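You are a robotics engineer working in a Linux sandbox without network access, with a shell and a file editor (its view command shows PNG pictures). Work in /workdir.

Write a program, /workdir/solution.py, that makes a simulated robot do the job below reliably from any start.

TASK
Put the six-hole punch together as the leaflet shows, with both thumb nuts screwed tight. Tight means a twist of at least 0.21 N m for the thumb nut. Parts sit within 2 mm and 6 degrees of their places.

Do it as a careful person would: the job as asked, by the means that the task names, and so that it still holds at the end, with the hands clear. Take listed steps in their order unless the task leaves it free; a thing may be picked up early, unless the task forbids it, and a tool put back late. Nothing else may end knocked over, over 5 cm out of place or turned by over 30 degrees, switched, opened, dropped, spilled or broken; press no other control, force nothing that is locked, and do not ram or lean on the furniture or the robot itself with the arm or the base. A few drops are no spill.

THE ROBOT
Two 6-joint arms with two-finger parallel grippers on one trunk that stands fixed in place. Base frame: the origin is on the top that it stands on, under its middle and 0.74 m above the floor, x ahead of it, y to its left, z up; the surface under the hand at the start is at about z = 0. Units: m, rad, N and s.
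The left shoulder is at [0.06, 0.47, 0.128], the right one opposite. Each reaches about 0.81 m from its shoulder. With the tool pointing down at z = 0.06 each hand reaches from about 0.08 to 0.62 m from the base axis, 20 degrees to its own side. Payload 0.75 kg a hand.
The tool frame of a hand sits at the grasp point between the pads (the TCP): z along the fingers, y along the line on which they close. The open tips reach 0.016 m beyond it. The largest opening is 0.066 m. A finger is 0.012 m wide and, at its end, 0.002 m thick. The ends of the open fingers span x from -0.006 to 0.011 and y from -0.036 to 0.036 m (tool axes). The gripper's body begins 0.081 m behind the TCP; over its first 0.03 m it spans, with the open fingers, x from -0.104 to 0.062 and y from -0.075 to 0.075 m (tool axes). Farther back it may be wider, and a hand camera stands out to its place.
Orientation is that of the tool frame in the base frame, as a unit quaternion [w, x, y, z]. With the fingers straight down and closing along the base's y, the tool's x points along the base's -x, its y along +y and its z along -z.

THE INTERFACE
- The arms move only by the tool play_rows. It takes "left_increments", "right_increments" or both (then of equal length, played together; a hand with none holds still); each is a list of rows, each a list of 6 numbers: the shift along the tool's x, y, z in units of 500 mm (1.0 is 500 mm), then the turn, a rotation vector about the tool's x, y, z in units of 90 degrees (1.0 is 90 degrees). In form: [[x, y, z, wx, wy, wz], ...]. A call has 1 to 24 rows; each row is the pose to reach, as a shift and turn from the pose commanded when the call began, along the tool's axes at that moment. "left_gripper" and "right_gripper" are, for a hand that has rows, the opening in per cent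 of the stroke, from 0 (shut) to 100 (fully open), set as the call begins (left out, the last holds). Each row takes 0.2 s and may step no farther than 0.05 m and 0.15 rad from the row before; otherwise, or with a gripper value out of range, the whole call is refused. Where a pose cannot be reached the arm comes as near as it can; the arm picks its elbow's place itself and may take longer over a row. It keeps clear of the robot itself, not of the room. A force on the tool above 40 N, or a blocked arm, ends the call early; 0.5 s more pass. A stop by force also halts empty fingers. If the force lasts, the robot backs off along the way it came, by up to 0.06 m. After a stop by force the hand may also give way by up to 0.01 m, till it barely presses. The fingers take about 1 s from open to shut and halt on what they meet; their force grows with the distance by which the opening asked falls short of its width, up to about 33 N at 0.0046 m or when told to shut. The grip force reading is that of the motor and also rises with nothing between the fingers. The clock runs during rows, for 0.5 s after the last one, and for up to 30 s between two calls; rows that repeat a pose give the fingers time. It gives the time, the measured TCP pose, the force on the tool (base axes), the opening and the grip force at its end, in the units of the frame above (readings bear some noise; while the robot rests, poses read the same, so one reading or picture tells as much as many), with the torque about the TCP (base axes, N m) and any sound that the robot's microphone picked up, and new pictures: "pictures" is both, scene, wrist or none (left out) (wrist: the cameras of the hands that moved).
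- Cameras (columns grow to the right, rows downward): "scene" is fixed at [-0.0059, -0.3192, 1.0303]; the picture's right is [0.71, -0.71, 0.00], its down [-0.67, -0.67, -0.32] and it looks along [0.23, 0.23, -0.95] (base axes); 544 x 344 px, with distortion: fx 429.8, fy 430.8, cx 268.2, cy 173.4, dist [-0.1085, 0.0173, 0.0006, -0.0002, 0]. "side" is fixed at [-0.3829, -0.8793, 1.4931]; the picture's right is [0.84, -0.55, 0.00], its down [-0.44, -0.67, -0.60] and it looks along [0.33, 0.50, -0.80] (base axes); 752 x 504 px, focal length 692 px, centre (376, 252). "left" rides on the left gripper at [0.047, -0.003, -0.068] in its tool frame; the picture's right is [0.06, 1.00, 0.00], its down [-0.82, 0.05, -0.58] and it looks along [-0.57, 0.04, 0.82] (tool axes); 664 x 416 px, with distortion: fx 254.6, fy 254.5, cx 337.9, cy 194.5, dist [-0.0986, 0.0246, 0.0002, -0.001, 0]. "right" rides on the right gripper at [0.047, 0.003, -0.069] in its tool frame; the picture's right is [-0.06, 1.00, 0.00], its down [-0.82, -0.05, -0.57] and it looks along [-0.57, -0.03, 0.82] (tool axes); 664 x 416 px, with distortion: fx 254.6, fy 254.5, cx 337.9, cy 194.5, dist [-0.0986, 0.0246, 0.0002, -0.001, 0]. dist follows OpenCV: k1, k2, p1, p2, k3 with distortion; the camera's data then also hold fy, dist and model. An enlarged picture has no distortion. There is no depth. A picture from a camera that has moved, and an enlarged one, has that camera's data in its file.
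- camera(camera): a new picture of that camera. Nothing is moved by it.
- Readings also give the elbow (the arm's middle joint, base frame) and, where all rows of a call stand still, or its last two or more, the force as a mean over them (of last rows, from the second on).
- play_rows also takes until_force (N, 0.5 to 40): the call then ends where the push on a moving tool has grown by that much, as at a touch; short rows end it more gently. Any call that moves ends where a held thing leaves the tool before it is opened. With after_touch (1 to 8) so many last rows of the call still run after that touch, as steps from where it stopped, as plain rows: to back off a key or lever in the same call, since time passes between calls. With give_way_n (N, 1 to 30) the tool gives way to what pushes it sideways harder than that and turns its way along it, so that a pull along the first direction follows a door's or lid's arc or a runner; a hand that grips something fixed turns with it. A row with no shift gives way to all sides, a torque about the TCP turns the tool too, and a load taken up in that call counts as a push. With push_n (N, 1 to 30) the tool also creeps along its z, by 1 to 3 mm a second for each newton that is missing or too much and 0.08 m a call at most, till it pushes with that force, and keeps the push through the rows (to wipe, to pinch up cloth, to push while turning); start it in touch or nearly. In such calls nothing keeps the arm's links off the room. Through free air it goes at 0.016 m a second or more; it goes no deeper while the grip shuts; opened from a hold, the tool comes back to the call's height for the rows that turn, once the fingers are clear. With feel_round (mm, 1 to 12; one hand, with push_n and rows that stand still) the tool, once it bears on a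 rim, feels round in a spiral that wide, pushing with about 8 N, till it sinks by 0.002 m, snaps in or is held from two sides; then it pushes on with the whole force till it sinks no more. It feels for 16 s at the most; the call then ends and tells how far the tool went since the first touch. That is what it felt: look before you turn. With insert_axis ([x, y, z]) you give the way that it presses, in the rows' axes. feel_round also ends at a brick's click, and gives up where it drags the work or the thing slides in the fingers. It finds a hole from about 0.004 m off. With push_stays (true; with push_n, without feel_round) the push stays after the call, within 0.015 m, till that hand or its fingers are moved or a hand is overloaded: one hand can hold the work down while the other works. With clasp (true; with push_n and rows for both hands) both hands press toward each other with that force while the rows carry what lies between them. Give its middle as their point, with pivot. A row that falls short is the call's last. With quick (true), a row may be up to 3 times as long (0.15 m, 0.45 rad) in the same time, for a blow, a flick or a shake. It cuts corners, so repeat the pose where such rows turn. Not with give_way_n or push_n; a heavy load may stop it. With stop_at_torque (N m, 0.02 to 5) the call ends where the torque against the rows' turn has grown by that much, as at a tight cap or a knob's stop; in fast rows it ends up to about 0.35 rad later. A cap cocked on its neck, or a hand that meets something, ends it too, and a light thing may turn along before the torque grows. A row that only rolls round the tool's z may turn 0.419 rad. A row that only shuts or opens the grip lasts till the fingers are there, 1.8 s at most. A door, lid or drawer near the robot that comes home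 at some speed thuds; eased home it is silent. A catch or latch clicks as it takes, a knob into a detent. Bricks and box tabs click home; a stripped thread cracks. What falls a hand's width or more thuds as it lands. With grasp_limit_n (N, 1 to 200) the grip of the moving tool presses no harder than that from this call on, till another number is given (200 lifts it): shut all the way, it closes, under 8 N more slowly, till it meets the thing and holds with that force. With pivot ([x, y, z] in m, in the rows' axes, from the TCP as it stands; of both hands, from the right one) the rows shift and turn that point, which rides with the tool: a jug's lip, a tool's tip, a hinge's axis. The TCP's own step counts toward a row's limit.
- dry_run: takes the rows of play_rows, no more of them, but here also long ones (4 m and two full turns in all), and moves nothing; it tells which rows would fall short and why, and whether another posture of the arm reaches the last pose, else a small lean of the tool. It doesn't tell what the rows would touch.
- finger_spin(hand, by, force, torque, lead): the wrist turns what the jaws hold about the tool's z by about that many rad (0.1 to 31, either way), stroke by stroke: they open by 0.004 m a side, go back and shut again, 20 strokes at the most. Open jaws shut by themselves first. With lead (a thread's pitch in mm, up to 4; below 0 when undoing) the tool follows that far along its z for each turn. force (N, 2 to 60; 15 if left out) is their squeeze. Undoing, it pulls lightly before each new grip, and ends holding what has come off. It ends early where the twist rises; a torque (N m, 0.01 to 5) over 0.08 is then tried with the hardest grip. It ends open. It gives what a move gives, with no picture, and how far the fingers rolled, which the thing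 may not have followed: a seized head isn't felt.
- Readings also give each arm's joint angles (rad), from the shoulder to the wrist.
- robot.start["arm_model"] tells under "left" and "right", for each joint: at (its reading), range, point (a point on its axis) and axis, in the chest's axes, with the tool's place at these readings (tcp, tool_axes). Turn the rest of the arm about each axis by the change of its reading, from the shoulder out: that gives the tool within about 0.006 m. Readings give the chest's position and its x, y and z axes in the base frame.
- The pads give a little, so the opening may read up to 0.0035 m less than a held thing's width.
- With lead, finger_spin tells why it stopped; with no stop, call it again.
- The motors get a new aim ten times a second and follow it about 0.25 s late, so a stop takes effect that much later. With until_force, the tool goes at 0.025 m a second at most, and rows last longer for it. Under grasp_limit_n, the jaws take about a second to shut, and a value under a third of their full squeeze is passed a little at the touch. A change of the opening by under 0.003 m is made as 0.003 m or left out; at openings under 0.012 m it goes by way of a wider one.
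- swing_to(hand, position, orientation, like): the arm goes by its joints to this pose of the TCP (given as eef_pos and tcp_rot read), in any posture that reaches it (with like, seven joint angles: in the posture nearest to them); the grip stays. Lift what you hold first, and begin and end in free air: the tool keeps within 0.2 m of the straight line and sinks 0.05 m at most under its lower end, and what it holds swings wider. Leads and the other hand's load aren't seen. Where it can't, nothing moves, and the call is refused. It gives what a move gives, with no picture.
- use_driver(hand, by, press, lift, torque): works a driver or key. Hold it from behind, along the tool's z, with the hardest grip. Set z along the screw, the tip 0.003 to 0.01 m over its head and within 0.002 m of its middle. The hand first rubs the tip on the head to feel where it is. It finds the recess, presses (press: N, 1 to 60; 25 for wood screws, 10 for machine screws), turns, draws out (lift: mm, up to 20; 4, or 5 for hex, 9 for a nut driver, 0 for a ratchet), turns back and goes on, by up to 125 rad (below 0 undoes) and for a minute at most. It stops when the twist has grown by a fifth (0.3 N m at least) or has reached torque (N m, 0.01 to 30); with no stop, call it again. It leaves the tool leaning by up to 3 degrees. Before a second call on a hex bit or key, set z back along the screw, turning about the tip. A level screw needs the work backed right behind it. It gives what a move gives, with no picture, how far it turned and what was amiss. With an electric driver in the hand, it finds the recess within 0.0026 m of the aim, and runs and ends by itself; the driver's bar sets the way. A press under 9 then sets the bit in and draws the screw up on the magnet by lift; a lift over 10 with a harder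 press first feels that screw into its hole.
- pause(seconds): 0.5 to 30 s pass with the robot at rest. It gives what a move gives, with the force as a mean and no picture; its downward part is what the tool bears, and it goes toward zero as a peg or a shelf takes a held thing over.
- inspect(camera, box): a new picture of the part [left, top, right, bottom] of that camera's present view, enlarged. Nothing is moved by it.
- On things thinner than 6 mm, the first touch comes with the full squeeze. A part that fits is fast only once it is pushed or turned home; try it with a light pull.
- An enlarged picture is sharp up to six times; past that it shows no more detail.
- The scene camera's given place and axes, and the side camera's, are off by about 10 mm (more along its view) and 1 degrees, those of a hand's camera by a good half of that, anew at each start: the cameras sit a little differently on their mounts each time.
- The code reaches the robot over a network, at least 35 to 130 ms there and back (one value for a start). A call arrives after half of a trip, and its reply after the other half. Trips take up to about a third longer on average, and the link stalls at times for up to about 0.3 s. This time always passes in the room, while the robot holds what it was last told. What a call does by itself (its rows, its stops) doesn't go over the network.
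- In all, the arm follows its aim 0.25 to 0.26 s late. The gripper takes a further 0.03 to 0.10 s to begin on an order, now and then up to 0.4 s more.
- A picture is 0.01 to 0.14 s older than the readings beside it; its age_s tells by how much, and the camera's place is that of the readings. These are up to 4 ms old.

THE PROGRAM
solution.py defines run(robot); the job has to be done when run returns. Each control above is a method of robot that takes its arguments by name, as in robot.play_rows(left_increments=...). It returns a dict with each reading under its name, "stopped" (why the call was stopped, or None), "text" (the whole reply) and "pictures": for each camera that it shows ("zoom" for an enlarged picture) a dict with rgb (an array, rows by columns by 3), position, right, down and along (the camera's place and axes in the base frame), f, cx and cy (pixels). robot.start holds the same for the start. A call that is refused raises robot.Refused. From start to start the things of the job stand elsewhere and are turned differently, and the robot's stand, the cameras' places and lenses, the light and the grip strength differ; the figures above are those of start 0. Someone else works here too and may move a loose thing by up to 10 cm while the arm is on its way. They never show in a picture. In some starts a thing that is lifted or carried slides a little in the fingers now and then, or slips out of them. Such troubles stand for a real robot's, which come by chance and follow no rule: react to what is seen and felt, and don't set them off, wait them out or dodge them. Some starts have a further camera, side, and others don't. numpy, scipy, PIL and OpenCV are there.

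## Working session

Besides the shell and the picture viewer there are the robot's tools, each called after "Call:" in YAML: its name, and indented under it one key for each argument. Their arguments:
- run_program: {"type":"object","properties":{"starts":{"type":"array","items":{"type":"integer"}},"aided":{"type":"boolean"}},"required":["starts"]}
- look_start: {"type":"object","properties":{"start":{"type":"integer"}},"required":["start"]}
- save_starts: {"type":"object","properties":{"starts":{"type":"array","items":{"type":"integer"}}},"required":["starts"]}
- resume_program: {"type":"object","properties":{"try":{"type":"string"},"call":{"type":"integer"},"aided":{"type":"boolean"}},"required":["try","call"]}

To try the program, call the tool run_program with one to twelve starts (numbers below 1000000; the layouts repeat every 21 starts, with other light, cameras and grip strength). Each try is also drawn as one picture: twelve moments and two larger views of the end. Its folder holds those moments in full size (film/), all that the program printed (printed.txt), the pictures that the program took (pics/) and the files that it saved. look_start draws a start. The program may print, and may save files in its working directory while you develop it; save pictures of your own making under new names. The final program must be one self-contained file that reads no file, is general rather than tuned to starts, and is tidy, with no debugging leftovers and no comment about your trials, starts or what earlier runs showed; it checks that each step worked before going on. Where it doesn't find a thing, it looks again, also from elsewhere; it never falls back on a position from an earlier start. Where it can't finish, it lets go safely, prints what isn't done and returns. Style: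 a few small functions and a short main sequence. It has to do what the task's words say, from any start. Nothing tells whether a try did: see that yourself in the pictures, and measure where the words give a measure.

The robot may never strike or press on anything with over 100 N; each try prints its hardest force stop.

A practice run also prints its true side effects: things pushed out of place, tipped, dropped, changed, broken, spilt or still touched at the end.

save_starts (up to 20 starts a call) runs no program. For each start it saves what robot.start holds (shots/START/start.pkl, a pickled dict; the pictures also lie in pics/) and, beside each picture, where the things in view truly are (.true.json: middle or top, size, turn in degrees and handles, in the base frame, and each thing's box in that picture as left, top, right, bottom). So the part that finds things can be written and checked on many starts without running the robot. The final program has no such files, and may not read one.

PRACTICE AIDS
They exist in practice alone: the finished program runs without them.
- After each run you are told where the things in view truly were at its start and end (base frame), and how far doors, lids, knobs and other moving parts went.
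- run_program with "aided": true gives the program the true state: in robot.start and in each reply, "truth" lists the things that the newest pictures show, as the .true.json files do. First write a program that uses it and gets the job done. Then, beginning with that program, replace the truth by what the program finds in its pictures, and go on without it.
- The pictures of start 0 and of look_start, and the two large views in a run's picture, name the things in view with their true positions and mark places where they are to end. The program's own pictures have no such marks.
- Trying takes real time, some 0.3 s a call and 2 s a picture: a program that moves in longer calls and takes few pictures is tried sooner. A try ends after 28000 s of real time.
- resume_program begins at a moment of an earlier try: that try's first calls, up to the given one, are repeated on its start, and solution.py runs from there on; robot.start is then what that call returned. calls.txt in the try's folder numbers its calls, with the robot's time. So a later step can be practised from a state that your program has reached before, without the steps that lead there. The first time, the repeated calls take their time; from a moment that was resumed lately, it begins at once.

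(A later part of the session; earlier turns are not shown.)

Call:
run_program:
  starts: [83,85,86,88,90,92,95,96,98,99,100,103]

```text
start 83: the program ran to its end; ended at 1790 s after 826 calls; force stops 0; side effects: none; picture: runs/020_start83/film.png
truly, at the start (base frame, m): punch foot middle [0.156, 0.047, 0.029], turned -87.0 degrees; die plate middle [0.292, 0.039, 0.015], turned -94.0 degrees; guide bar middle [0.35, 0.034, 0.042], turned -94.0 degrees; press bar middle [0.412, 0.13, 0.028], turned 82.0 degrees; punch spring middle [0.253, 0.283, 0.02], turned -149.0 degrees; punch spring middle [0.354, 0.326, 0.01], turned 163.0 degrees; punch spring middle [0.242, 0.245, 0.02], turned 77.0 degrees; punch spring middle [0.29, 0.207, 0.01], turned -162.0 degrees; spacer collar middle [0.231, 0.488, 0.004], turned 97.0 degrees; punch pin middle [0.354, -0.241, 0.02], turned 115.0 degrees; punch pin middle [0.016, -0.269, 0.02], turned 24.0 degrees; punch pin middle [0.348, -0.143, 0.02], turned 129.0 degrees; punch pin middle [0.059, -0.064, 0.02], turned 28.0 degrees; punch pin middle [0.314, -0.295, 0.02], turned -6.0 degrees; punch pin middle [0.074, -0.231, 0.02], turned -178.0 degrees; spacer collar middle [0.189, -0.137, 0.009], turned -7.0 degrees
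truly, at the end (base frame, m): punch foot middle [0.156, 0.047, 0.029], turned -87.0 degrees; die plate middle [0.156, 0.048, 0.019], turned -87.0 degrees; guide bar middle [0.156, 0.048, 0.06], turned -87.0 degrees; press bar middle [0.156, 0.047, 0.088], turned 93.0 degrees; punch spring middle [0.158, 0.023, 0.051], turned -87.0 degrees; punch spring middle [0.155, 0.073, 0.051], turned -135.0 degrees; punch spring middle [0.154, 0.092, 0.051], turned -12.0 degrees; punch spring middle [0.158, 0.004, 0.051], turned 163.0 degrees; punch spring middle [0.159, -0.015, 0.051], turned 28.0 degrees; punch spring middle [0.153, 0.111, 0.051], turned -170.0 degrees; spacer collar middle [0.15, 0.173, 0.026], turned 25.0 degrees; punch pin middle [0.158, 0.003, 0.051], turned 57.0 degrees; punch pin middle [0.159, -0.015, 0.051], turned 11.0 degrees; punch pin middle [0.157, 0.022, 0.051], turned 116.0 degrees; punch pin middle [0.155, 0.073, 0.051], turned 2.0 degrees; punch pin middle [0.153, 0.111, 0.051], turned 57.0 degrees
Setback: the spring is not where it was
The punch is put together.

start 85: the program ran to its end; ended at 1790 s after 815 calls; force stops 0; side effects: none; picture: runs/020_start85/film.png
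truly, at the start (base frame, m): punch foot middle [0.16, 0.04, 0.029], turned 91.0 degrees; die plate middle [0.288, 0.05, 0.015], turned -90.0 degrees; guide bar middle [0.346, 0.05, 0.042], turned -90.0 degrees; press bar middle [0.401, 0.05, 0.03], turned -90.0 degrees; punch spring middle [0.466, 0.036, 0.01], turned 62.0 degrees; punch spring middle [0.35, 0.233, 0.01], turned -78.0 degrees; punch spring middle [0.46, 0.211, 0.01], turned -126.0 degrees; punch spring middle [0.527, 0.027, 0.01], turned 144.0 degrees; spacer collar middle [0.484, 0.289, 0.004], turned -133.0 degrees; punch pin middle [-0.014, -0.253, 0.02], turned -152.0 degrees; punch pin middle [0.389, -0.087, 0.02], turned -175.0 degrees; punch pin middle [0.387, -0.125, 0.02], turned 49.0 degrees; punch pin middle [0.326, -0.122, 0.02], turned 61.0 degrees; punch pin middle [0.366, -0.16, 0.02], turned -69.0 degrees; thumb nut middle [0.271, 0.418, 0.007], turned -143.0 degrees; thumb nut middle [0.371, -0.226, 0.007], turned -83.0 degrees
truly, at the end (base frame, m): punch foot middle [0.16, 0.04, 0.029], turned 91.0 degrees; die plate middle [0.16, 0.04, 0.019], turned -89.0 degrees; guide bar middle [0.16, 0.04, 0.06], turned 91.0 degrees; press bar middle [0.16, 0.04, 0.088], turned 91.0 degrees; punch spring middle [0.159, 0.085, 0.051], turned -136.0 degrees; punch spring middle [0.161, -0.004, 0.051], turned 162.0 degrees; punch spring middle [0.158, 0.104, 0.051], turned -107.0 degrees; punch spring middle [0.161, -0.023, 0.051], turned 171.0 degrees; punch spring middle [0.16, 0.015, 0.051], turned 114.0 degrees; punch spring middle [0.159, 0.066, 0.051], turned 40.0 degrees; spacer collar middle [0.157, 0.165, 0.026], turned 171.0 degrees; punch pin middle [0.162, -0.023, 0.051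], turned 166.0 degrees; punch pin middle [0.16, 0.066, 0.051], turned -160.0 degrees; punch pin middle [0.158, 0.104, 0.051], turned 171.0 degrees; punch pin middle [0.161, -0.004, 0.051], turned 91.0 degrees; punch pin middle [0.161, 0.015, 0.051], turned 92.0 degrees
Setback: the spring has not stayed in its place
The punch is put together.

start 86: the program ran to its end; ended at 1624 s after 781 calls; force stops 0; side effects: none; picture: runs/020_start86/film.png
truly, at the start (base frame, m): punch foot middle [0.188, 0.01, 0.029], turned -92.0 degrees; die plate middle [0.295, 0.001, 0.015], turned -91.0 degrees; guide bar middle [0.353, 0.0, 0.042], turned -91.0 degrees; press bar middle [0.426, 0.101, 0.027], turned 94.0 degrees; punch spring middle [0.117, 0.193, 0.01], turned 159.0 degrees; punch spring middle [0.11, 0.056, 0.01], turned -120.0 degrees; punch spring middle [0.051, 0.084, 0.01], turned 19.0 degrees; punch spring middle [0.171, 0.369, 0.01], turned 112.0 degrees; punch spring middle [0.078, 0.27, 0.01], turned -90.0 degrees; punch spring middle [0.388, 0.284, 0.01], turned 124.0 degrees; spacer collar middle [0.009, 0.101, 0.004], turned -10.0 degrees; punch pin middle [0.416, -0.304, 0.02], turned 89.0 degrees; punch pin middle [0.053, -0.192, 0.02], turned -59.0 degrees; punch pin middle [0.368, -0.215, 0.02], turned 131.0 degrees; punch pin middle [0.375, -0.249, 0.02], turned -4.0 degrees; punch pin middle [0.042, -0.094, 0.02], turned 0.0 degrees
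truly, at the end (base frame, m): punch foot middle [0.188, 0.01, 0.029], turned -92.0 degrees; die plate middle [0.188, 0.01, 0.019], turned -92.0 degrees; guide bar middle [0.188, 0.01, 0.06], turned -92.0 degrees; press bar middle [0.188, 0.009, 0.088], turned 88.0 degrees; punch spring middle [0.189, 0.055, 0.051], turned 144.0 degrees; punch spring middle [0.189, 0.074, 0.051], turned -106.0 degrees; punch spring middle [0.186, -0.034, 0.051], turned -114.0 degrees; punch spring middle [0.187, -0.015, 0.051], turned 65.0 degrees; punch spring middle [0.188, 0.036, 0.051], turned -116.0 degrees; punch spring middle [0.186, -0.053, 0.051], turned 66.0 degrees; spacer collar middle [0.191, 0.135, 0.026], turned 179.0 degrees; punch pin middle [0.186, -0.054, 0.051], turned 72.0 degrees; punch pin middle [0.188, 0.036, 0.051], turned -77.0 degrees; punch pin middle [0.187, -0.034, 0.051], turned 157.0 degrees; punch pin middle [0.187, -0.015, 0.051], turned 40.0 degrees; punch pin middle [0.189, 0.074, 0.051], turned -31.0 degrees
The punch is put together.

start 88: the program ran to its end; ended at 1514 s after 720 calls; force stops 0; side effects: none; picture: runs/020_start88/film.png
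truly, at the start (base frame, m): punch foot middle [0.135, 0.064, 0.029], turned 82.0 degrees; die plate middle [0.282, 0.059, 0.015], turned -84.0 degrees; guide bar middle [0.34, 0.066, 0.042], turned -84.0 degrees; press bar middle [0.431, 0.17, 0.018], turned -71.0 degrees; punch spring middle [0.004, 0.217, 0.01], turned 139.0 degrees; punch spring middle [0.352, 0.301, 0.01], turned 62.0 degrees; punch spring middle [0.222, 0.183, 0.01], turned 80.0 degrees; punch spring middle [0.272, 0.467, 0.01], turned -124.0 degrees; punch spring middle [0.007, 0.151, 0.01], turned -121.0 degrees; spacer collar middle [0.224, 0.435, 0.004], turned 85.0 degrees; punch pin middle [0.411, -0.119, 0.02], turned 13.0 degrees; punch pin middle [0.276, -0.119, 0.02], turned -50.0 degrees; punch pin middle [0.256, -0.344, 0.02], turned 146.0 degrees; punch pin middle [0.406, -0.083, 0.02], turned 162.0 degrees; punch pin middle [0.112, -0.179, 0.02], turned -9.0 degrees; punch pin middle [0.223, -0.074, 0.02], turned 76.0 degrees
truly, at the end (base frame, m): punch foot middle [0.135, 0.064, 0.029], turned 82.0 degrees; die plate middle [0.135, 0.065, 0.019], turned -98.0 degrees; guide bar middle [0.135, 0.064, 0.06], turned -98.0 degrees; press bar middle [0.135, 0.064, 0.088], turned -98.0 degrees; punch spring middle [0.143, 0.128, 0.051], turned 162.0 degrees; punch spring middle [0.129, 0.02, 0.051], turned -6.0 degrees; punch spring middle [0.141, 0.108, 0.051], turned 43.0 degrees; punch spring middle [0.132, 0.04, 0.051], turned 149.0 degrees; punch spring middle [0.139, 0.09, 0.051], turned 154.0 degrees; punch spring middle [0.127, 0.002, 0.051], turned -122.0 degrees; spacer collar middle [0.153, 0.189, 0.026], turned 33.0 degrees; punch pin middle [0.141, 0.108,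 0.051], turned 34.0 degrees; punch pin middle [0.144, 0.128, 0.051], turned 123.0 degrees; punch pin middle [0.127, 0.002, 0.051], turned -176.0 degrees; punch pin middle [0.129, 0.02, 0.051], turned 165.0 degrees; punch pin middle [0.138, 0.09, 0.051], turned -1.0 degrees
The punch is put together.

start 90: the program ran to its end; ended at 2288 s after 1077 calls; force stops 0; side effects: none; picture: runs/020_start90/film.png
truly, at the start (base frame, m): punch foot middle [0.206, -0.042, 0.029], turned -90.0 degrees; die plate middle [0.288, -0.05, 0.015], turned -90.0 degrees; guide bar middle [0.346, -0.05, 0.042], turned -90.0 degrees; press bar middle [0.462, 0.05, 0.018], turned -72.0 degrees; punch spring middle [0.315, 0.285, 0.01], turned -31.0 degrees; punch spring middle [0.389, -0.034, 0.01], turned -20.0 degrees; punch spring middle [0.182, 0.16, 0.016], turned 52.0 degrees; punch spring middle [0.382, 0.189, 0.01], turned 68.0 degrees; punch spring middle [0.337, 0.21, 0.01], turned -27.0 degrees; punch spring middle [0.223, 0.237, 0.02], turned -54.0 degrees; spacer collar middle [0.063, 0.125, 0.004], turned 116.0 degrees; punch pin middle [0.155, -0.333, 0.026], turned -106.0 degrees; punch pin middle [0.117, -0.002, 0.02], turned -172.0 degrees; punch pin middle [0.109, -0.161, 0.02], turned 140.0 degrees; punch pin middle [0.118, -0.042, 0.02], turned -95.0 degrees; punch pin middle [0.353, -0.417, 0.02], turned 133.0 degrees
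truly, at the end (base frame, m): punch foot middle [0.206, -0.042, 0.029], turned -90.0 degrees; die plate middle [0.206, -0.042, 0.019], turned -90.0 degrees; guide bar middle [0.206, -0.043, 0.06], turned -90.0 degrees; press bar middle [0.207, -0.043, 0.088], turned -90.0 degrees; punch spring middle [0.207, 0.021, 0.051], turned -81.0 degrees; punch spring middle [0.207, -0.068, 0.051], turned 154.0 degrees; punch spring middle [0.207, -0.106, 0.051], turned -69.0 degrees; punch spring middle [0.206, -0.017, 0.051], turned -110.0 degrees; punch spring middle [0.206, 0.002, 0.051], turned -158.0 degrees; punch spring middle [0.206, -0.088, 0.051], turned 98.0 degrees; spacer collar middle [0.207, 0.084, 0.026], turned 83.0 degrees; punch pin middle [0.207, -0.068, 0.051], turned -161.0 degrees; punch pin middle [0.207, 0.02, 0.051], turned 48.0 degrees; punch pin middle [0.206, 0.002, 0.051], turned 127.0 degrees; punch pin middle [0.206, -0.017, 0.051], turned 25.0 degrees; punch pin middle [0.207, -0.107, 0.051], turned -153.0 degrees
Setback: the left arm was stopped in row 6 (left hand): the held thing left the tool; the commanded
Setback: the spring has not stayed in its place
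Setback: a pin is not in its seat
Setback: a pin is not in its seat
The punch is put together.

start 92: the program ran to its end; ended at 1513 s after 710 calls; force stops 0; side effects: none; picture: runs/020_start92/film.png
truly, at the start (base frame, m): punch foot middle [0.2, -0.05, 0.029], turned -90.0 degrees; die plate middle [0.288, -0.05, 0.015], turned -90.0 degrees; guide bar middle [0.346, -0.05, 0.042], turned -90.0 degrees; press bar middle [0.404, -0.096, 0.028], turned 89.0 degrees; punch spring middle [0.129, 0.338, 0.01], turned 77.0 degrees; punch spring middle [0.177, 0.183, 0.016], turned -160.0 degrees; punch spring middle [0.334, 0.166, 0.01], turned 82.0 degrees; punch spring middle [0.517, -0.012, 0.01], turned -54.0 degrees; punch spring middle [0.274, 0.121, 0.01], turned 174.0 degrees; punch spring middle [0.382, 0.175, 0.01], turned -150.0 degrees; spacer collar middle [0.057, 0.089, 0.004], turned -78.0 degrees; punch pin middle [0.219, -0.434, 0.02], turned 25.0 degrees; punch pin middle [0.062, -0.12, 0.02], turned 174.0 degrees; punch pin middle [0.331, -0.301, 0.02], turned -45.0 degrees; punch pin middle [0.405, -0.31, 0.02], turned 78.0 degrees; punch pin middle [0.095, -0.333, 0.02], turned 15.0 degrees
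truly, at the end (base frame, m): punch foot middle [0.2, -0.05, 0.029], turned -90.0 degrees; die plate middle [0.2, -0.051, 0.019], turned -90.0 degrees; guide bar middle [0.2, -0.05, 0.06], turned -90.0 degrees; press bar middle [0.2, -0.05, 0.088], turned 90.0 degrees; punch spring middle [0.2, -0.005, 0.051], turned 63.0 degrees; punch spring middle [0.2, -0.095, 0.051], turned 19.0 degrees; punch spring middle [0.2, 0.014, 0.051], turned 67.0 degrees; punch spring middle [0.2, -0.076, 0.051], turned -83.0 degrees; punch spring middle [0.2, -0.114, 0.051], turned -54.0 degrees; punch spring middle [0.2, -0.025, 0.051], turned 155.0 degrees; spacer collar middle [0.2, 0.076, 0.026], turned 171.0 degrees; punch pin middle [0.199, -0.114, 0.051], turned 86.0 degrees; punch pin middle [0.2, 0.013, 0.051], turned 145.0 degrees; punch pin middle [0.2, -0.076, 0.051], turned 1.0 degrees; punch pin middle [0.2, -0.006, 0.051], turned 79.0 degrees; punch pin middle [0.2, -0.094, 0.051], turned 16.0 degrees
The punch is put together.

start 95: the program ran to its end; ended at 1765 s after 872 calls; force stops 0; side effects: none; picture: runs/020_start95/film.png
truly, at the start (base frame, m): punch foot middle [0.15, 0.0, 0.029], turned -90.0 degrees; die plate middle [0.238, 0.0, 0.015], turned -90.0 degrees; guide bar middle [0.296, 0.0, 0.042], turned -90.0 degrees; press bar middle [0.351, 0.0, 0.03], turned -90.0 degrees; punch spring middle [0.309, 0.183, 0.01], turned -56.0 degrees; punch spring middle [-0.08, 0.343, 0.01], turned -67.0 degrees; punch spring middle [0.001, 0.11, 0.01], turned -64.0 degrees; spacer collar middle [0.401, 0.143, 0.004], turned -114.0 degrees; punch pin middle [0.058, -0.126, 0.02], turned -172.0 degrees; punch pin middle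 [0.081, -0.161, 0.02], turned -13.0 degrees; punch pin middle [0.279, -0.173, 0.02], turned -2.0 degrees; punch pin middle [0.338, -0.121, 0.02], turned -48.0 degrees; punch pin middle [0.029, -0.299, 0.02], turned 113.0 degrees; punch pin middle [0.188, -0.372, 0.02], turned 163.0 degrees; spacer collar middle [-0.06, -0.163, 0.004], turned -96.0 degrees; thumb nut middle [0.466, 0.049, 0.007], turned -95.0 degrees
truly, at the end (base frame, m): punch foot middle [0.15, 0.0, 0.029], turned -90.0 degrees; die plate middle [0.15, 0.0, 0.019], turned -90.0 degrees; guide bar middle [0.15, 0.0, 0.06], turned 90.0 degrees; press bar middle [0.15, 0.0, 0.088], turned -90.0 degrees; punch spring middle [0.15, 0.025, 0.051], turned -109.0 degrees; punch spring middle [0.15, -0.025, 0.051], turned 111.0 degrees; punch spring middle [0.15, -0.063, 0.051], turned -155.0 degrees; punch spring middle [0.15, -0.045, 0.051], turned 53.0 degrees; punch spring middle [0.151, 0.063, 0.051], turned 141.0 degrees; punch spring middle [0.151, 0.045, 0.051], turned 174.0 degrees; spacer collar middle [0.15, 0.126, 0.026], turned -143.0 degrees; punch pin middle [0.15, 0.025, 0.051], turned 173.0 degrees; punch pin middle [0.15, -0.045, 0.051], turned -28.0 degrees; punch pin middle [0.15, 0.063, 0.051], turned 29.0 degrees; punch pin middle [0.15, 0.044, 0.051], turned -16.0 degrees; punch pin middle [0.15, -0.026, 0.051], turned 85.0 degrees
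The punch is put together.

start 96: the program ran to its end; ended at 2299 s after 1089 calls; force stops 0; side effects: none; picture: runs/020_start96/film.png
truly, at the start (base frame, m): punch foot middle [0.2, 0.05, 0.029], turned -90.0 degrees; die plate middle [0.289, 0.057, 0.015], turned -89.0 degrees; guide bar middle [0.347, 0.058, 0.042], turned -89.0 degrees; press bar middle [0.402, 0.059, 0.03], turned -89.0 degrees; punch spring middle [0.017, 0.191, 0.01], turned 147.0 degrees; punch spring middle [0.366, 0.25, 0.01], turned -49.0 degrees; punch spring middle [0.105, 0.233, 0.01], turned -123.0 degrees; punch spring middle [0.066, 0.197, 0.01], turned -44.0 degrees; punch spring middle [0.067, 0.306, 0.01], turned -98.0 degrees; punch spring middle [0.119, 0.09, 0.01], turned 74.0 degrees; spacer collar middle [0.416, 0.254, 0.004], turned 73.0 degrees; punch pin middle [0.292, -0.179, 0.02], turned 101.0 degrees; punch pin middle [0.115, -0.158, 0.026], turned 126.0 degrees; punch pin middle [0.26, -0.349, 0.02], turned 23.0 degrees; punch pin middle [0.143, -0.276, 0.02], turned -118.0 degrees; punch pin middle [0.337, -0.275, 0.02], turned 141.0 degrees
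truly, at the end (base frame, m): punch foot middle [0.2, 0.05, 0.029], turned -90.0 degrees; die plate middle [0.2, 0.05, 0.019], turned -90.0 degrees; guide bar middle [0.2, 0.05, 0.06], turned 90.0 degrees; press bar middle [0.2, 0.049, 0.088], turned 90.0 degrees; punch spring middle [0.201, 0.076, 0.051], turned 161.0 degrees; punch spring middle [0.2, 0.006, 0.051], turned -112.0 degrees; punch spring middle [0.2, 0.114, 0.051], turned -128.0 degrees; punch spring middle [0.2, 0.025, 0.051], turned -44.0 degrees; punch spring middle [0.2, -0.014, 0.051], turned -96.0 degrees; punch spring middle [0.201, 0.094, 0.051], turned 70.0 degrees; spacer collar middle [0.201, 0.176, 0.026], turned 55.0 degrees; punch pin middle [0.2, 0.025, 0.051], turned -139.0 degrees; punch pin middle [0.201, 0.094, 0.051], turned 94.0 degrees; punch pin middle [0.2, 0.006, 0.051], turned 64.0 degrees; punch pin middle [0.2, 0.075, 0.051], turned 122.0 degrees; punch pin middle [0.2, 0.113, 0.051], turned 173.0 degrees
Setback: a pin is not in its seat
Setback: a pin is not in its seat
Setback: a pin is not in its seat
Setback: a pin is not in its seat
Setback: a pin is not in its seat
The punch is put together.

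start 98: the program ran to its end; ended at 1659 s after 786 calls; force stops 0; side effects: none; picture: runs/020_start98/film.png
truly, at the start (base frame, m): punch foot middle [0.206, -0.017, 0.029], turned -90.0 degrees; die plate middle [0.288, 0.0, 0.015], turned -90.0 degrees; guide bar middle [0.346, 0.0, 0.042], turned -90.0 degrees; press bar middle [0.401, 0.0, 0.03], turned -90.0 degrees; punch spring middle [0.344, 0.192, 0.01], turned 119.0 degrees; punch spring middle [0.395, 0.207, 0.01], turned -26.0 degrees; punch spring middle [0.201, 0.367, 0.01], turned 128.0 degrees; punch spring middle [0.018, 0.164, 0.01], turned -92.0 degrees; punch spring middle [0.105, 0.044, 0.01], turned 75.0 degrees; punch spring middle [0.035, 0.234, 0.01], turned -146.0 degrees; spacer collar middle [0.472, 0.097, 0.004], turned -48.0 degrees; punch pin middle [0.326, -0.167, 0.02], turned -92.0 degrees; punch pin middle [0.303, -0.221, 0.02], turned -106.0 degrees; punch pin middle [0.061, -0.068, 0.02], turned 93.0 degrees; punch pin middle [0.407, -0.172, 0.02], turned -23.0 degrees; punch pin middle [0.332, -0.298, 0.02], turned 151.0 degrees
truly, at the end (base frame, m): punch foot middle [0.206, -0.017, 0.029], turned -90.0 degrees; die plate middle [0.206, -0.017, 0.019], turned -90.0 degrees; guide bar middle [0.206, -0.017, 0.06], turned 90.0 degrees; press bar middle [0.206, -0.016, 0.088], turned 90.0 degrees; punch spring middle [0.206, 0.028, 0.051], turned 70.0 degrees; punch spring middle [0.206, 0.009, 0.051], turned -67.0 degrees; punch spring middle [0.206, 0.046, 0.051], turned 98.0 degrees; punch spring middle [0.206, -0.042, 0.051], turned -65.0 degrees; punch spring middle [0.206, -0.062, 0.051], turned 68.0 degrees; punch spring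 middle [0.206, -0.08, 0.051], turned -8.0 degrees; spacer collar middle [0.206, 0.109, 0.026], turned -140.0 degrees; punch pin middle [0.206, -0.042, 0.051], turned -61.0 degrees; punch pin middle [0.206, 0.046, 0.051], turned -74.0 degrees; punch pin middle [0.206, -0.061, 0.051], turned -177.0 degrees; punch pin middle [0.206, 0.009, 0.051], turned -23.0 degrees; punch pin middle [0.207, -0.08, 0.051], turned -179.0 degrees
The punch is put together.

start 99: the program ran to its end; ended at 1803 s after 831 calls; force stops 0; side effects: none; picture: runs/020_start99/film.png
truly, at the start (base frame, m): punch foot middle [0.204, -0.04, 0.029], turned -90.0 degrees; die plate middle [0.288, -0.05, 0.015], turned -90.0 degrees; guide bar middle [0.346, -0.05, 0.042], turned -90.0 degrees; press bar middle [0.461, 0.039, 0.018], turned -104.0 degrees; punch spring middle [0.267, 0.303, 0.01], turned -53.0 degrees; punch spring middle [0.174, 0.298, 0.006], turned 4.0 degrees; punch spring middle [0.244, 0.22, 0.02], turned 54.0 degrees; punch spring middle [0.206, 0.326, 0.01], turned 126.0 degrees; punch spring middle [0.093, -0.01, 0.01], turned 44.0 degrees; punch spring middle [0.333, 0.232, 0.01], turned -47.0 degrees; spacer collar middle [-0.037, 0.27, 0.004], turned -127.0 degrees; punch pin middle [0.235, -0.466, 0.02], turned -117.0 degrees; punch pin middle [0.337, -0.292, 0.02], turned 101.0 degrees; punch pin middle [0.4, -0.281, 0.02], turned 77.0 degrees; punch pin middle [0.388, -0.213, 0.02], turned -60.0 degrees; punch pin middle [0.092, -0.303, 0.02], turned -170.0 degrees
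truly, at the end (base frame, m): punch foot middle [0.204, -0.04, 0.029], turned -90.0 degrees; die plate middle [0.204, -0.04, 0.019], turned -90.0 degrees; guide bar middle [0.204, -0.04, 0.06], turned -90.0 degrees; press bar middle [0.204, -0.04, 0.088], turned -90.0 degrees; punch spring middle [0.204, 0.004, 0.051], turned -100.0 degrees; punch spring middle [0.204, -0.066, 0.051], turned 67.0 degrees; punch spring middle [0.203, -0.103, 0.051], turned 23.0 degrees; punch spring middle [0.204, 0.023, 0.051], turned 109.0 degrees; punch spring middle [0.204, -0.014, 0.051], turned -27.0 degrees; punch spring middle [0.203, -0.084, 0.051], turned 93.0 degrees; spacer collar middle [0.205, 0.086, 0.026], turned -82.0 degrees; punch pin middle [0.204, -0.066, 0.051], turned -87.0 degrees; punch pin middle [0.204, 0.004, 0.051], turned 176.0 degrees; punch pin middle [0.204, -0.104, 0.051], turned 107.0 degrees; punch pin middle [0.204, -0.084, 0.051], turned 15.0 degrees; punch pin middle [0.205, 0.023, 0.051], turned -170.0 degrees
Setback: the spring is not where it was
The punch is put together.

start 100: the program ran to its end; ended at 1660 s after 792 calls; force stops 0; side effects: none; picture: runs/020_start100/film.png
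truly, at the start (base frame, m): punch foot middle [0.187, -0.042, 0.029], turned -92.0 degrees; die plate middle [0.282, -0.066, 0.015], turned -89.0 degrees; guide bar middle [0.331, -0.154, 0.041], turned 91.0 degrees; press bar middle [0.395, -0.064, 0.03], turned -89.0 degrees; punch spring middle [0.434, 0.154, 0.01], turned -96.0 degrees; punch spring middle [0.463, -0.007, 0.01], turned 176.0 degrees; punch spring middle [0.345, 0.179, 0.01], turned 108.0 degrees; punch spring middle [0.018, 0.193, 0.01], turned -117.0 degrees; punch spring middle [0.099, 0.214, 0.01], turned -115.0 degrees; punch spring middle [0.446, 0.058, 0.01], turned 143.0 degrees; spacer collar middle [0.332, 0.092, 0.004], turned 75.0 degrees; punch pin middle [0.034, -0.224, 0.02], turned -83.0 degrees; punch pin middle [0.177, -0.28, 0.026], turned 1.0 degrees; punch pin middle [0.007, -0.322, 0.02], turned 70.0 degrees; punch pin middle [0.318, -0.365, 0.005], turned -85.0 degrees; punch pin middle [0.27, -0.444, 0.02], turned -9.0 degrees
truly, at the end (base frame, m): punch foot middle [0.187, -0.042, 0.029], turned -92.0 degrees; die plate middle [0.187, -0.043, 0.019], turned -92.0 degrees; guide bar middle [0.187, -0.043, 0.06], turned -92.0 degrees; press bar middle [0.187, -0.042, 0.088], turned -92.0 degrees; punch spring middle [0.186, -0.068, 0.051], turned -145.0 degrees; punch spring middle [0.185, -0.087, 0.051], turned 102.0 degrees; punch spring middle [0.188, -0.017, 0.051], turned 1.0 degrees; punch spring middle [0.19, 0.021, 0.051], turned -164.0 degrees; punch spring middle [0.189, 0.002, 0.051], turned -161.0 degrees; punch spring middle [0.184, -0.106, 0.051], turned 158.0 degrees; spacer collar middle [0.192, 0.083, 0.026], turned 58.0 degrees; punch pin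 middle [0.188, -0.017, 0.051], turned -131.0 degrees; punch pin middle [0.19, 0.021, 0.051], turned 14.0 degrees; punch pin middle [0.186, -0.068, 0.051], turned 68.0 degrees; punch pin middle [0.184, -0.106, 0.051], turned 31.0 degrees; punch pin middle [0.185, -0.087, 0.051], turned 4.0 degrees
Setback: the spacer collar is not where it was
The punch is put together.

start 103: the program did not end by itself; ended at 7711 s after 3363 calls; force stops 1, the hardest at 40 N; side effects: punch nut1 is still touched; picture: runs/020_start103/film.png
truly, at the start (base frame, m): punch foot middle [0.209, -0.054, 0.029], turned -91.0 degrees; die plate middle [0.288, -0.05, 0.015], turned -90.0 degrees; guide bar middle [0.346, -0.05, 0.042], turned -90.0 degrees; press bar middle [0.401, -0.05, 0.03], turned -90.0 degrees; punch spring middle [0.137, 0.202, 0.016], turned 131.0 degrees; punch spring middle [0.295, 0.127, 0.006], turned -125.0 degrees; punch spring middle [0.111, 0.356, 0.01], turned 123.0 degrees; punch spring middle [0.413, 0.161, 0.01], turned 105.0 degrees; punch spring middle [0.122, -0.003, 0.01], turned -2.0 degrees; punch spring middle [0.204, 0.343, 0.01], turned 132.0 degrees; spacer collar middle [0.359, 0.186, 0.004], turned 167.0 degrees; punch pin middle [0.321, -0.333, 0.02], turned 57.0 degrees; punch pin middle [0.339, -0.218, 0.02], turned 97.0 degrees; punch pin middle [0.022, -0.179, 0.02], turned -34.0 degrees; punch pin middle [0.31, -0.45, 0.02], turned 25.0 degrees; punch pin middle [0.259, -0.45, 0.02], turned 35.0 degrees
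truly, at the end (base frame, m): punch foot middle [0.209, -0.053, 0.029], turned -91.0 degrees; die plate middle [0.209, -0.053, 0.019], turned -91.0 degrees; guide bar middle [0.209, -0.053, 0.06], turned -91.0 degrees; press bar middle [0.401, -0.05, 0.03], turned -90.0 degrees; punch spring middle [0.137, 0.202, 0.016], turned 131.0 degrees; punch spring middle [0.295, 0.127, 0.006], turned -125.0 degrees; punch spring middle [0.111, 0.356, 0.01], turned 123.0 degrees; punch spring middle [0.413, 0.161, 0.01], turned 105.0 degrees; punch spring middle [0.122, -0.003, 0.01], turned -2.0 degrees; punch spring middle [0.204, 0.343, 0.01], turned 132.0 degrees; spacer collar middle [0.21, 0.073, 0.026], turned 150.0 degrees; punch pin middle [0.321, -0.333, 0.02], turned 57.0 degrees; punch pin middle [0.339, -0.218, 0.02], turned 97.0 degrees; punch pin middle [0.022, -0.179, 0.02], turned -34.0 degrees; punch pin middle [0.31, -0.45, 0.02], turned 25.0 degrees; punch pin middle [0.259, -0.45, 0.02], turned 35.0 degrees
Setback: the thumb nut is not in the fingers
Setback: a thumb nut does not come tight
Setback: a thumb nut does not come tight
Setback: a thumb nut does not come tight
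Setback: a thumb nut does not come tight
Setback: a thumb nut does not come tight
Setback: a thumb nut does not come tight
Setback: a thumb nut does not come tight
Setback: a thumb nut does not come tight
Setback: the right arm was stopped in row 1 (right hand): the force on the tool passed its limit at
Setback: a thumb nut does not come tight
Setback: a thumb nut does not come tight
Setback: a thumb nut does not come tight
```

```bash
cd /workdir; ls runs/020_start103 runs/020_start103/film; ls runs/020_start103/pics | wc -l; head -c 600 runs/020_start103/calls.txt; echo; tail -n 8 runs/020_start103/calls.txt | cut -c1-250; cat runs/020_start103/printed.txt | cut -c1-200
```

```text
runs/020_start103:
calls.txt
film
film.png
pics
printed.txt
solution.py

runs/020_start103/film:
00_0s.png
01_108s.png
02_347s.png
03_835s.png
04_1274s.png
05_1931s.png
06_2635s.png
07_3412s.png
08_4193s.png
09_5164s.png
10_6346s.png
11_7711s.png
1380
1 2.2 s swing_to
2 3.6 s swing_to
3 7.5 s play_rows
4 7.6 s inspect
5 10.6 s play_rows
6 10.8 s inspect
7 13.4 s play_rows
8 13.5 s inspect
9 16.8 s play_rows
10 16.9 s inspect
11 17.0 s inspect
12 20.1 s play_rows
13 20.2 s inspect
14 20.3 s inspect
15 22.9 s play_rows
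16 23.1 s inspect
17 23.2 s inspect
18 27.8 s play_rows
19 27.9 s inspect
20 28.1 s inspect
21 31.3 s play_rows
22 31.4 s inspect
23 31.5 s inspect
24 34.0 s play_rows
25 34.1 s inspect
26 34.2 s inspect
27 36.8 s play_rows
28 37.0 s inspect
29 37.1 s inspect
30 40.0 s play_rows
31 40.1 s camera
32 43.6 s play_rows
33 43.7 s ca
3356 7697.3 s play_rows
3357 7699.1 s play_rows
3358 7699.2 s camera
3359 7701.0 s play_rows
3360 7702.6 s play_rows
3361 7705.8 s play_rows
3362 7708.0 s play_rows
3363 7711.2 s play_rows
Setback: the thumb nut is not in the fingers
Setback: a thumb nut does not come tight
Setback: a thumb nut does not come tight
Setback: a thumb nut does not come tight
Setback: a thumb nut does not come tight
Setback: a thumb nut does not come tight
Setback: a thumb nut does not come tight
Setback: a thumb nut does not come tight
Setback: a thumb nut does not come tight
Setback: the right arm was stopped in row 1 (right hand): the force on the tool passed its limit at
Setback: a thumb nut does not come tight
Setback: a thumb nut does not come tight
Setback: a thumb nut does not come tight
```

View /workdir/runs/020_start103/film.png

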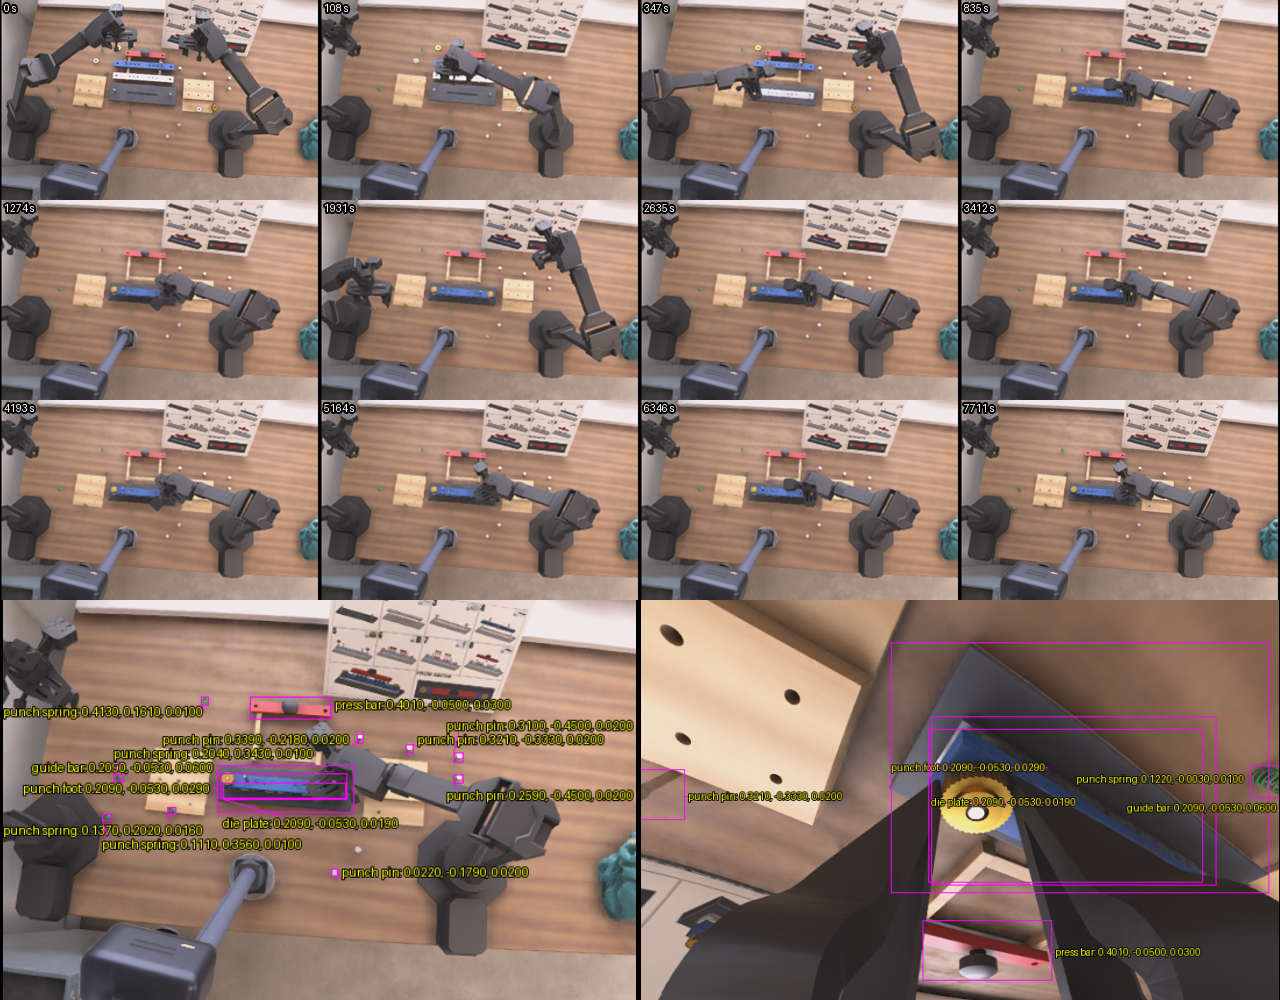

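```bash
cd /workdir/runs/020_start103; ls pics | head -4; ls pics | grep png | awk -F_ '{print $1}' | tr '\n' ' ' | cut -c1-900; echo; awk '$1>=200 && $1<=520 {printf "%s:%s%s ", $1, int($2), substr($4,1,2)}' calls.txt; echo; cat pics/$(ls pics | grep json | sed -n 200p) | cut -c1-600
```

```text
000_left.json
000_left.png
000_right.json
000_right.png
000 000 000 000 005 007 010 012 013 016 017 019 020 023 024 026 027 030 031 033 034 037 039 042 044 047 049 052 054 058 061 063 066 067 069 070 073 074 076 077 080 081 084 085 087 088 091 093 096 098 1014 101 1030 103 1049 1064 106 1079 108 1096 1111 111 1126 1142 1157 115 1175 1177 1179 117 1181 1182 1184 1185 1187 1188 1190 1191 1193 1194 1197 1198 1200 1201 1204 1205 1207 1208 120 1210 1211 1213 1214 1216 1217 1219 1220 1222 1223 1225 1227 1229 1232 1248 124 1264 126 1279 1297 130 1313 1328 132 1344 1359 135 1375 1391 139 1406 1426 1428 1430 1432 1433 1435 1436 1438 1439 1441 1442 1444 1445 1447 1448 1451 1452 1455 1456 1458 1459 1461 1462 1464 1465 1467 1468 146 1470 1471 1473 1474 1476 1478 1480 1483 1485 1487 1489 1506 1523 1539 1554 1569 1584 158 1600 160 1615 1632 163 1648 165 1664 1682 1684 1686 1688 1689 168 1691 1692 1694 1695 1697 1698 1700 1701 1703 1704 1706 1707 1710 1711 

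200:411pl 201:411ca 202:414pl 203:414ca 204:416pl 205:419pl 206:419ca 207:425pl 208:425dr 209:429pl 210:429ca 211:432pl 212:434pl 213:436pl 214:438pl 215:441pl 216:445pl 217:445ca 218:447pl 219:448pl 220:450pl 221:453pl 222:455pl 223:457pl 224:460pl 225:460ca 226:463pl 227:463ca 228:466pl 229:467pl 230:469pl 231:472pl 232:474pl 233:477pl 234:479pl 235:483pl 236:485pl 237:490pl 238:492pl 239:495pl 240:497pl 241:501pl 242:503pl 243:503ca 244:505pl 245:507pl 246:511pl 247:513pl 248:517pl 249:519pl 250:522pl 251:525pl 252:528pl 253:530pl 254:534pl 255:536pl 256:540pl 257:542pl 258:542ca 259:544pl 260:546pl 261:547pl 262:549pl 263:551pl 264:552pl 265:554pl 266:556pl 267:557pl 268:559pl 269:560pl 270:562pl 271:565pl 272:568pl 273:571pl 274:573pl 275:576pl 276:578pl 277:581pl 278:583pl 279:587pl 280:589pl 281:593pl 282:595pl 283:595ca 284:596pl 285:598pl 286:600pl 287:603pl 288:605pl 289:610pl 290:610sw 291:612pl 292:614pl 293:615pl 294:617pl 295:618pl 296:619pl 297:620pl 298:621pl 299:623pl 300:624pl 301:625pl 302:626pl 303:628pl 304:629pl 305:630pl 306:631pl 307:633pl 308:633ca 309:634pl 310:637pl 311:642pl 312:642dr 313:646pl 314:646ca 315:648pl 316:650pl 317:651pl 318:653pl 319:655pl 320:656pl 321:658pl 322:659pl 323:661pl 324:663pl 325:664pl 326:666pl 327:667pl 328:669pl 329:671pl 330:672pl 331:674pl 332:676pl 333:679pl 334:685pl 335:686pl 336:686in 337:689pl 338:689in 339:691pl 340:692in 341:697pl 342:700pl 343:700in 344:700in 345:703pl 346:703in 347:703in 348:706pl 349:707in 350:707in 351:711pl 352:711in 353:712in 354:715pl 355:715in 356:715in 357:718pl 358:718in 359:718in 360:720pl 361:721in 362:721in 363:724pl 364:728pl 365:728in 366:728in 367:731pl 368:732in 369:732in 370:734pl 371:734in 372:735in 373:740pl 374:740in 375:740in 376:743pl 377:743in 378:743in 379:746pl 380:746in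 381:746in 382:749pl 383:749in 384:749in 385:784pl 386:784in 387:786pl 388:786in 389:790pl 390:790in 391:801pl 392:801dr 393:803pl 394:804sw 395:804ca 396:806pl 397:809pl 398:810pl 399:813pl 400:817pl 401:817ca 402:819pl 403:822pl 404:824pl 405:826pl 406:829pl 407:829ca 408:831pl 409:831ca 410:834pl 411:836pl 412:837pl 413:839pl 414:841pl 415:844pl 416:846pl 417:849pl 418:852pl 419:855pl 420:858pl 421:861pl 422:863pl 423:866pl 424:868pl 425:872pl 426:874pl 427:874ca 428:876pl 429:877pl 430:880pl 431:882pl 432:886pl 433:888pl 434:892pl 435:894pl 436:897pl 437:899pl 438:902pl 439:905pl 440:908pl 441:910pl 442:910ca 443:912pl 444:913pl 445:917pl 446:919pl 447:922pl 448:924pl 449:927pl 450:930pl 451:933pl 452:935pl 453:938pl 454:940pl 455:944pl 456:945pl 457:946ca 458:947pl 459:949pl 460:952pl 461:954pl 462:958pl 463:960pl 464:964pl 465:966pl 466:969pl 467:971pl 468:975pl 469:977pl 470:980pl 471:982pl 472:982ca 473:984pl 474:985pl 475:988pl 476:991pl 477:994pl 478:996pl 479:1000pl 480:1002pl 481:1005pl 482:1008pl 483:1011pl 484:1013pl 485:1016pl 486:1018pl 487:1018ca 488:1020pl 489:1021pl 490:1025pl 491:1027pl 492:1031pl 493:1033pl 494:1036pl 495:1038pl 496:1041pl 497:1044pl 498:1047pl 499:1049pl 500:1052pl 501:1054pl 502:1054ca 503:1056pl 504:1057pl 505:1061pl 506:1063pl 507:1066pl 508:1068pl 509:1072pl 510:1074pl 511:1077pl 512:1079pl 513:1082pl 514:1084pl 515:1088pl 516:1090pl 517:1090ca 518:1092pl 519:1093pl 520:1095pl 
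{"position": [0.1401, -0.3596, 0.126], "right": [-0.9468, 0.3208, 0.0258], "down": [0.2753, 0.7655, 0.5816], "along": [0.1668, 0.5577, -0.8131], "f": 1178.0, "cx": 293.0, "cy": 365.8, "age_s": 0.024}
```

```bash
cd /workdir/runs/020_start103; ls pics | grep png | sort -n | awk -F_ '$1>=200 && $1<=720' | grep -v zoom | tr '\n' ' '; cat /workdir/m.py
```

```text
214_right.png 220_right.png 228_right.png 230_right.png 232_right.png 236_right.png 238_right.png 241_right.png 245_left.png 253_left.png 262_left.png 264_left.png 281_left.png 298_left.png 324_left.png 350_left.png 357_right.png 442_right.png 448_right.png 454_right.png 456_right.png 475_right.png 491_right.png 507_right.png 523_right.png 538_right.png 554_right.png 570_right.png 586_right.png 602_right.png 617_right.png 634_right.png 713_right.png #!/usr/bin/env python3
# montage: m.py cols scale files...
import sys,cv2,numpy as np,os
cols,k=int(sys.argv[1]),float(sys.argv[2]);F=[f for f in sys.argv[3:] if os.path.exists(f) or print("missing",f)];w,h=int(664*k),int(416*k);ims=[]
for f in F:
    im=cv2.resize(cv2.imread(f),(w,h),interpolation=cv2.INTER_AREA if k<1 else cv2.INTER_CUBIC)
    p=f.split('/');cv2.putText(im,(p[1][4:].replace('start','') if len(p)>2 else '')+' '+os.path.basename(f)[:-4],(3,12),0,.45,(0,255,255),1,cv2.LINE_AA);ims.append(im)
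ims+=[np.zeros((h,w,3),np.uint8)]*(-len(ims)%cols)
cv2.imwrite('/workdir/v/a.png',np.vstack([np.hstack(ims[i:i+cols]) for i in range(0,len(ims),cols)]))
```

```bash
cd /workdir; P=runs/020_start103/pics; ./m.py 3 .75 $P/{262_left,264_left,281_left,298_left,324_left,350_left,357_right,442_right,448_right,454_right,456_right,475_right}.png; cp v/a.png v/b.png; ./m.py 3 .75 $P/{491,507,523,538,554,570,586,602,617,634,713}_right.png
```

```text
(no output)
```

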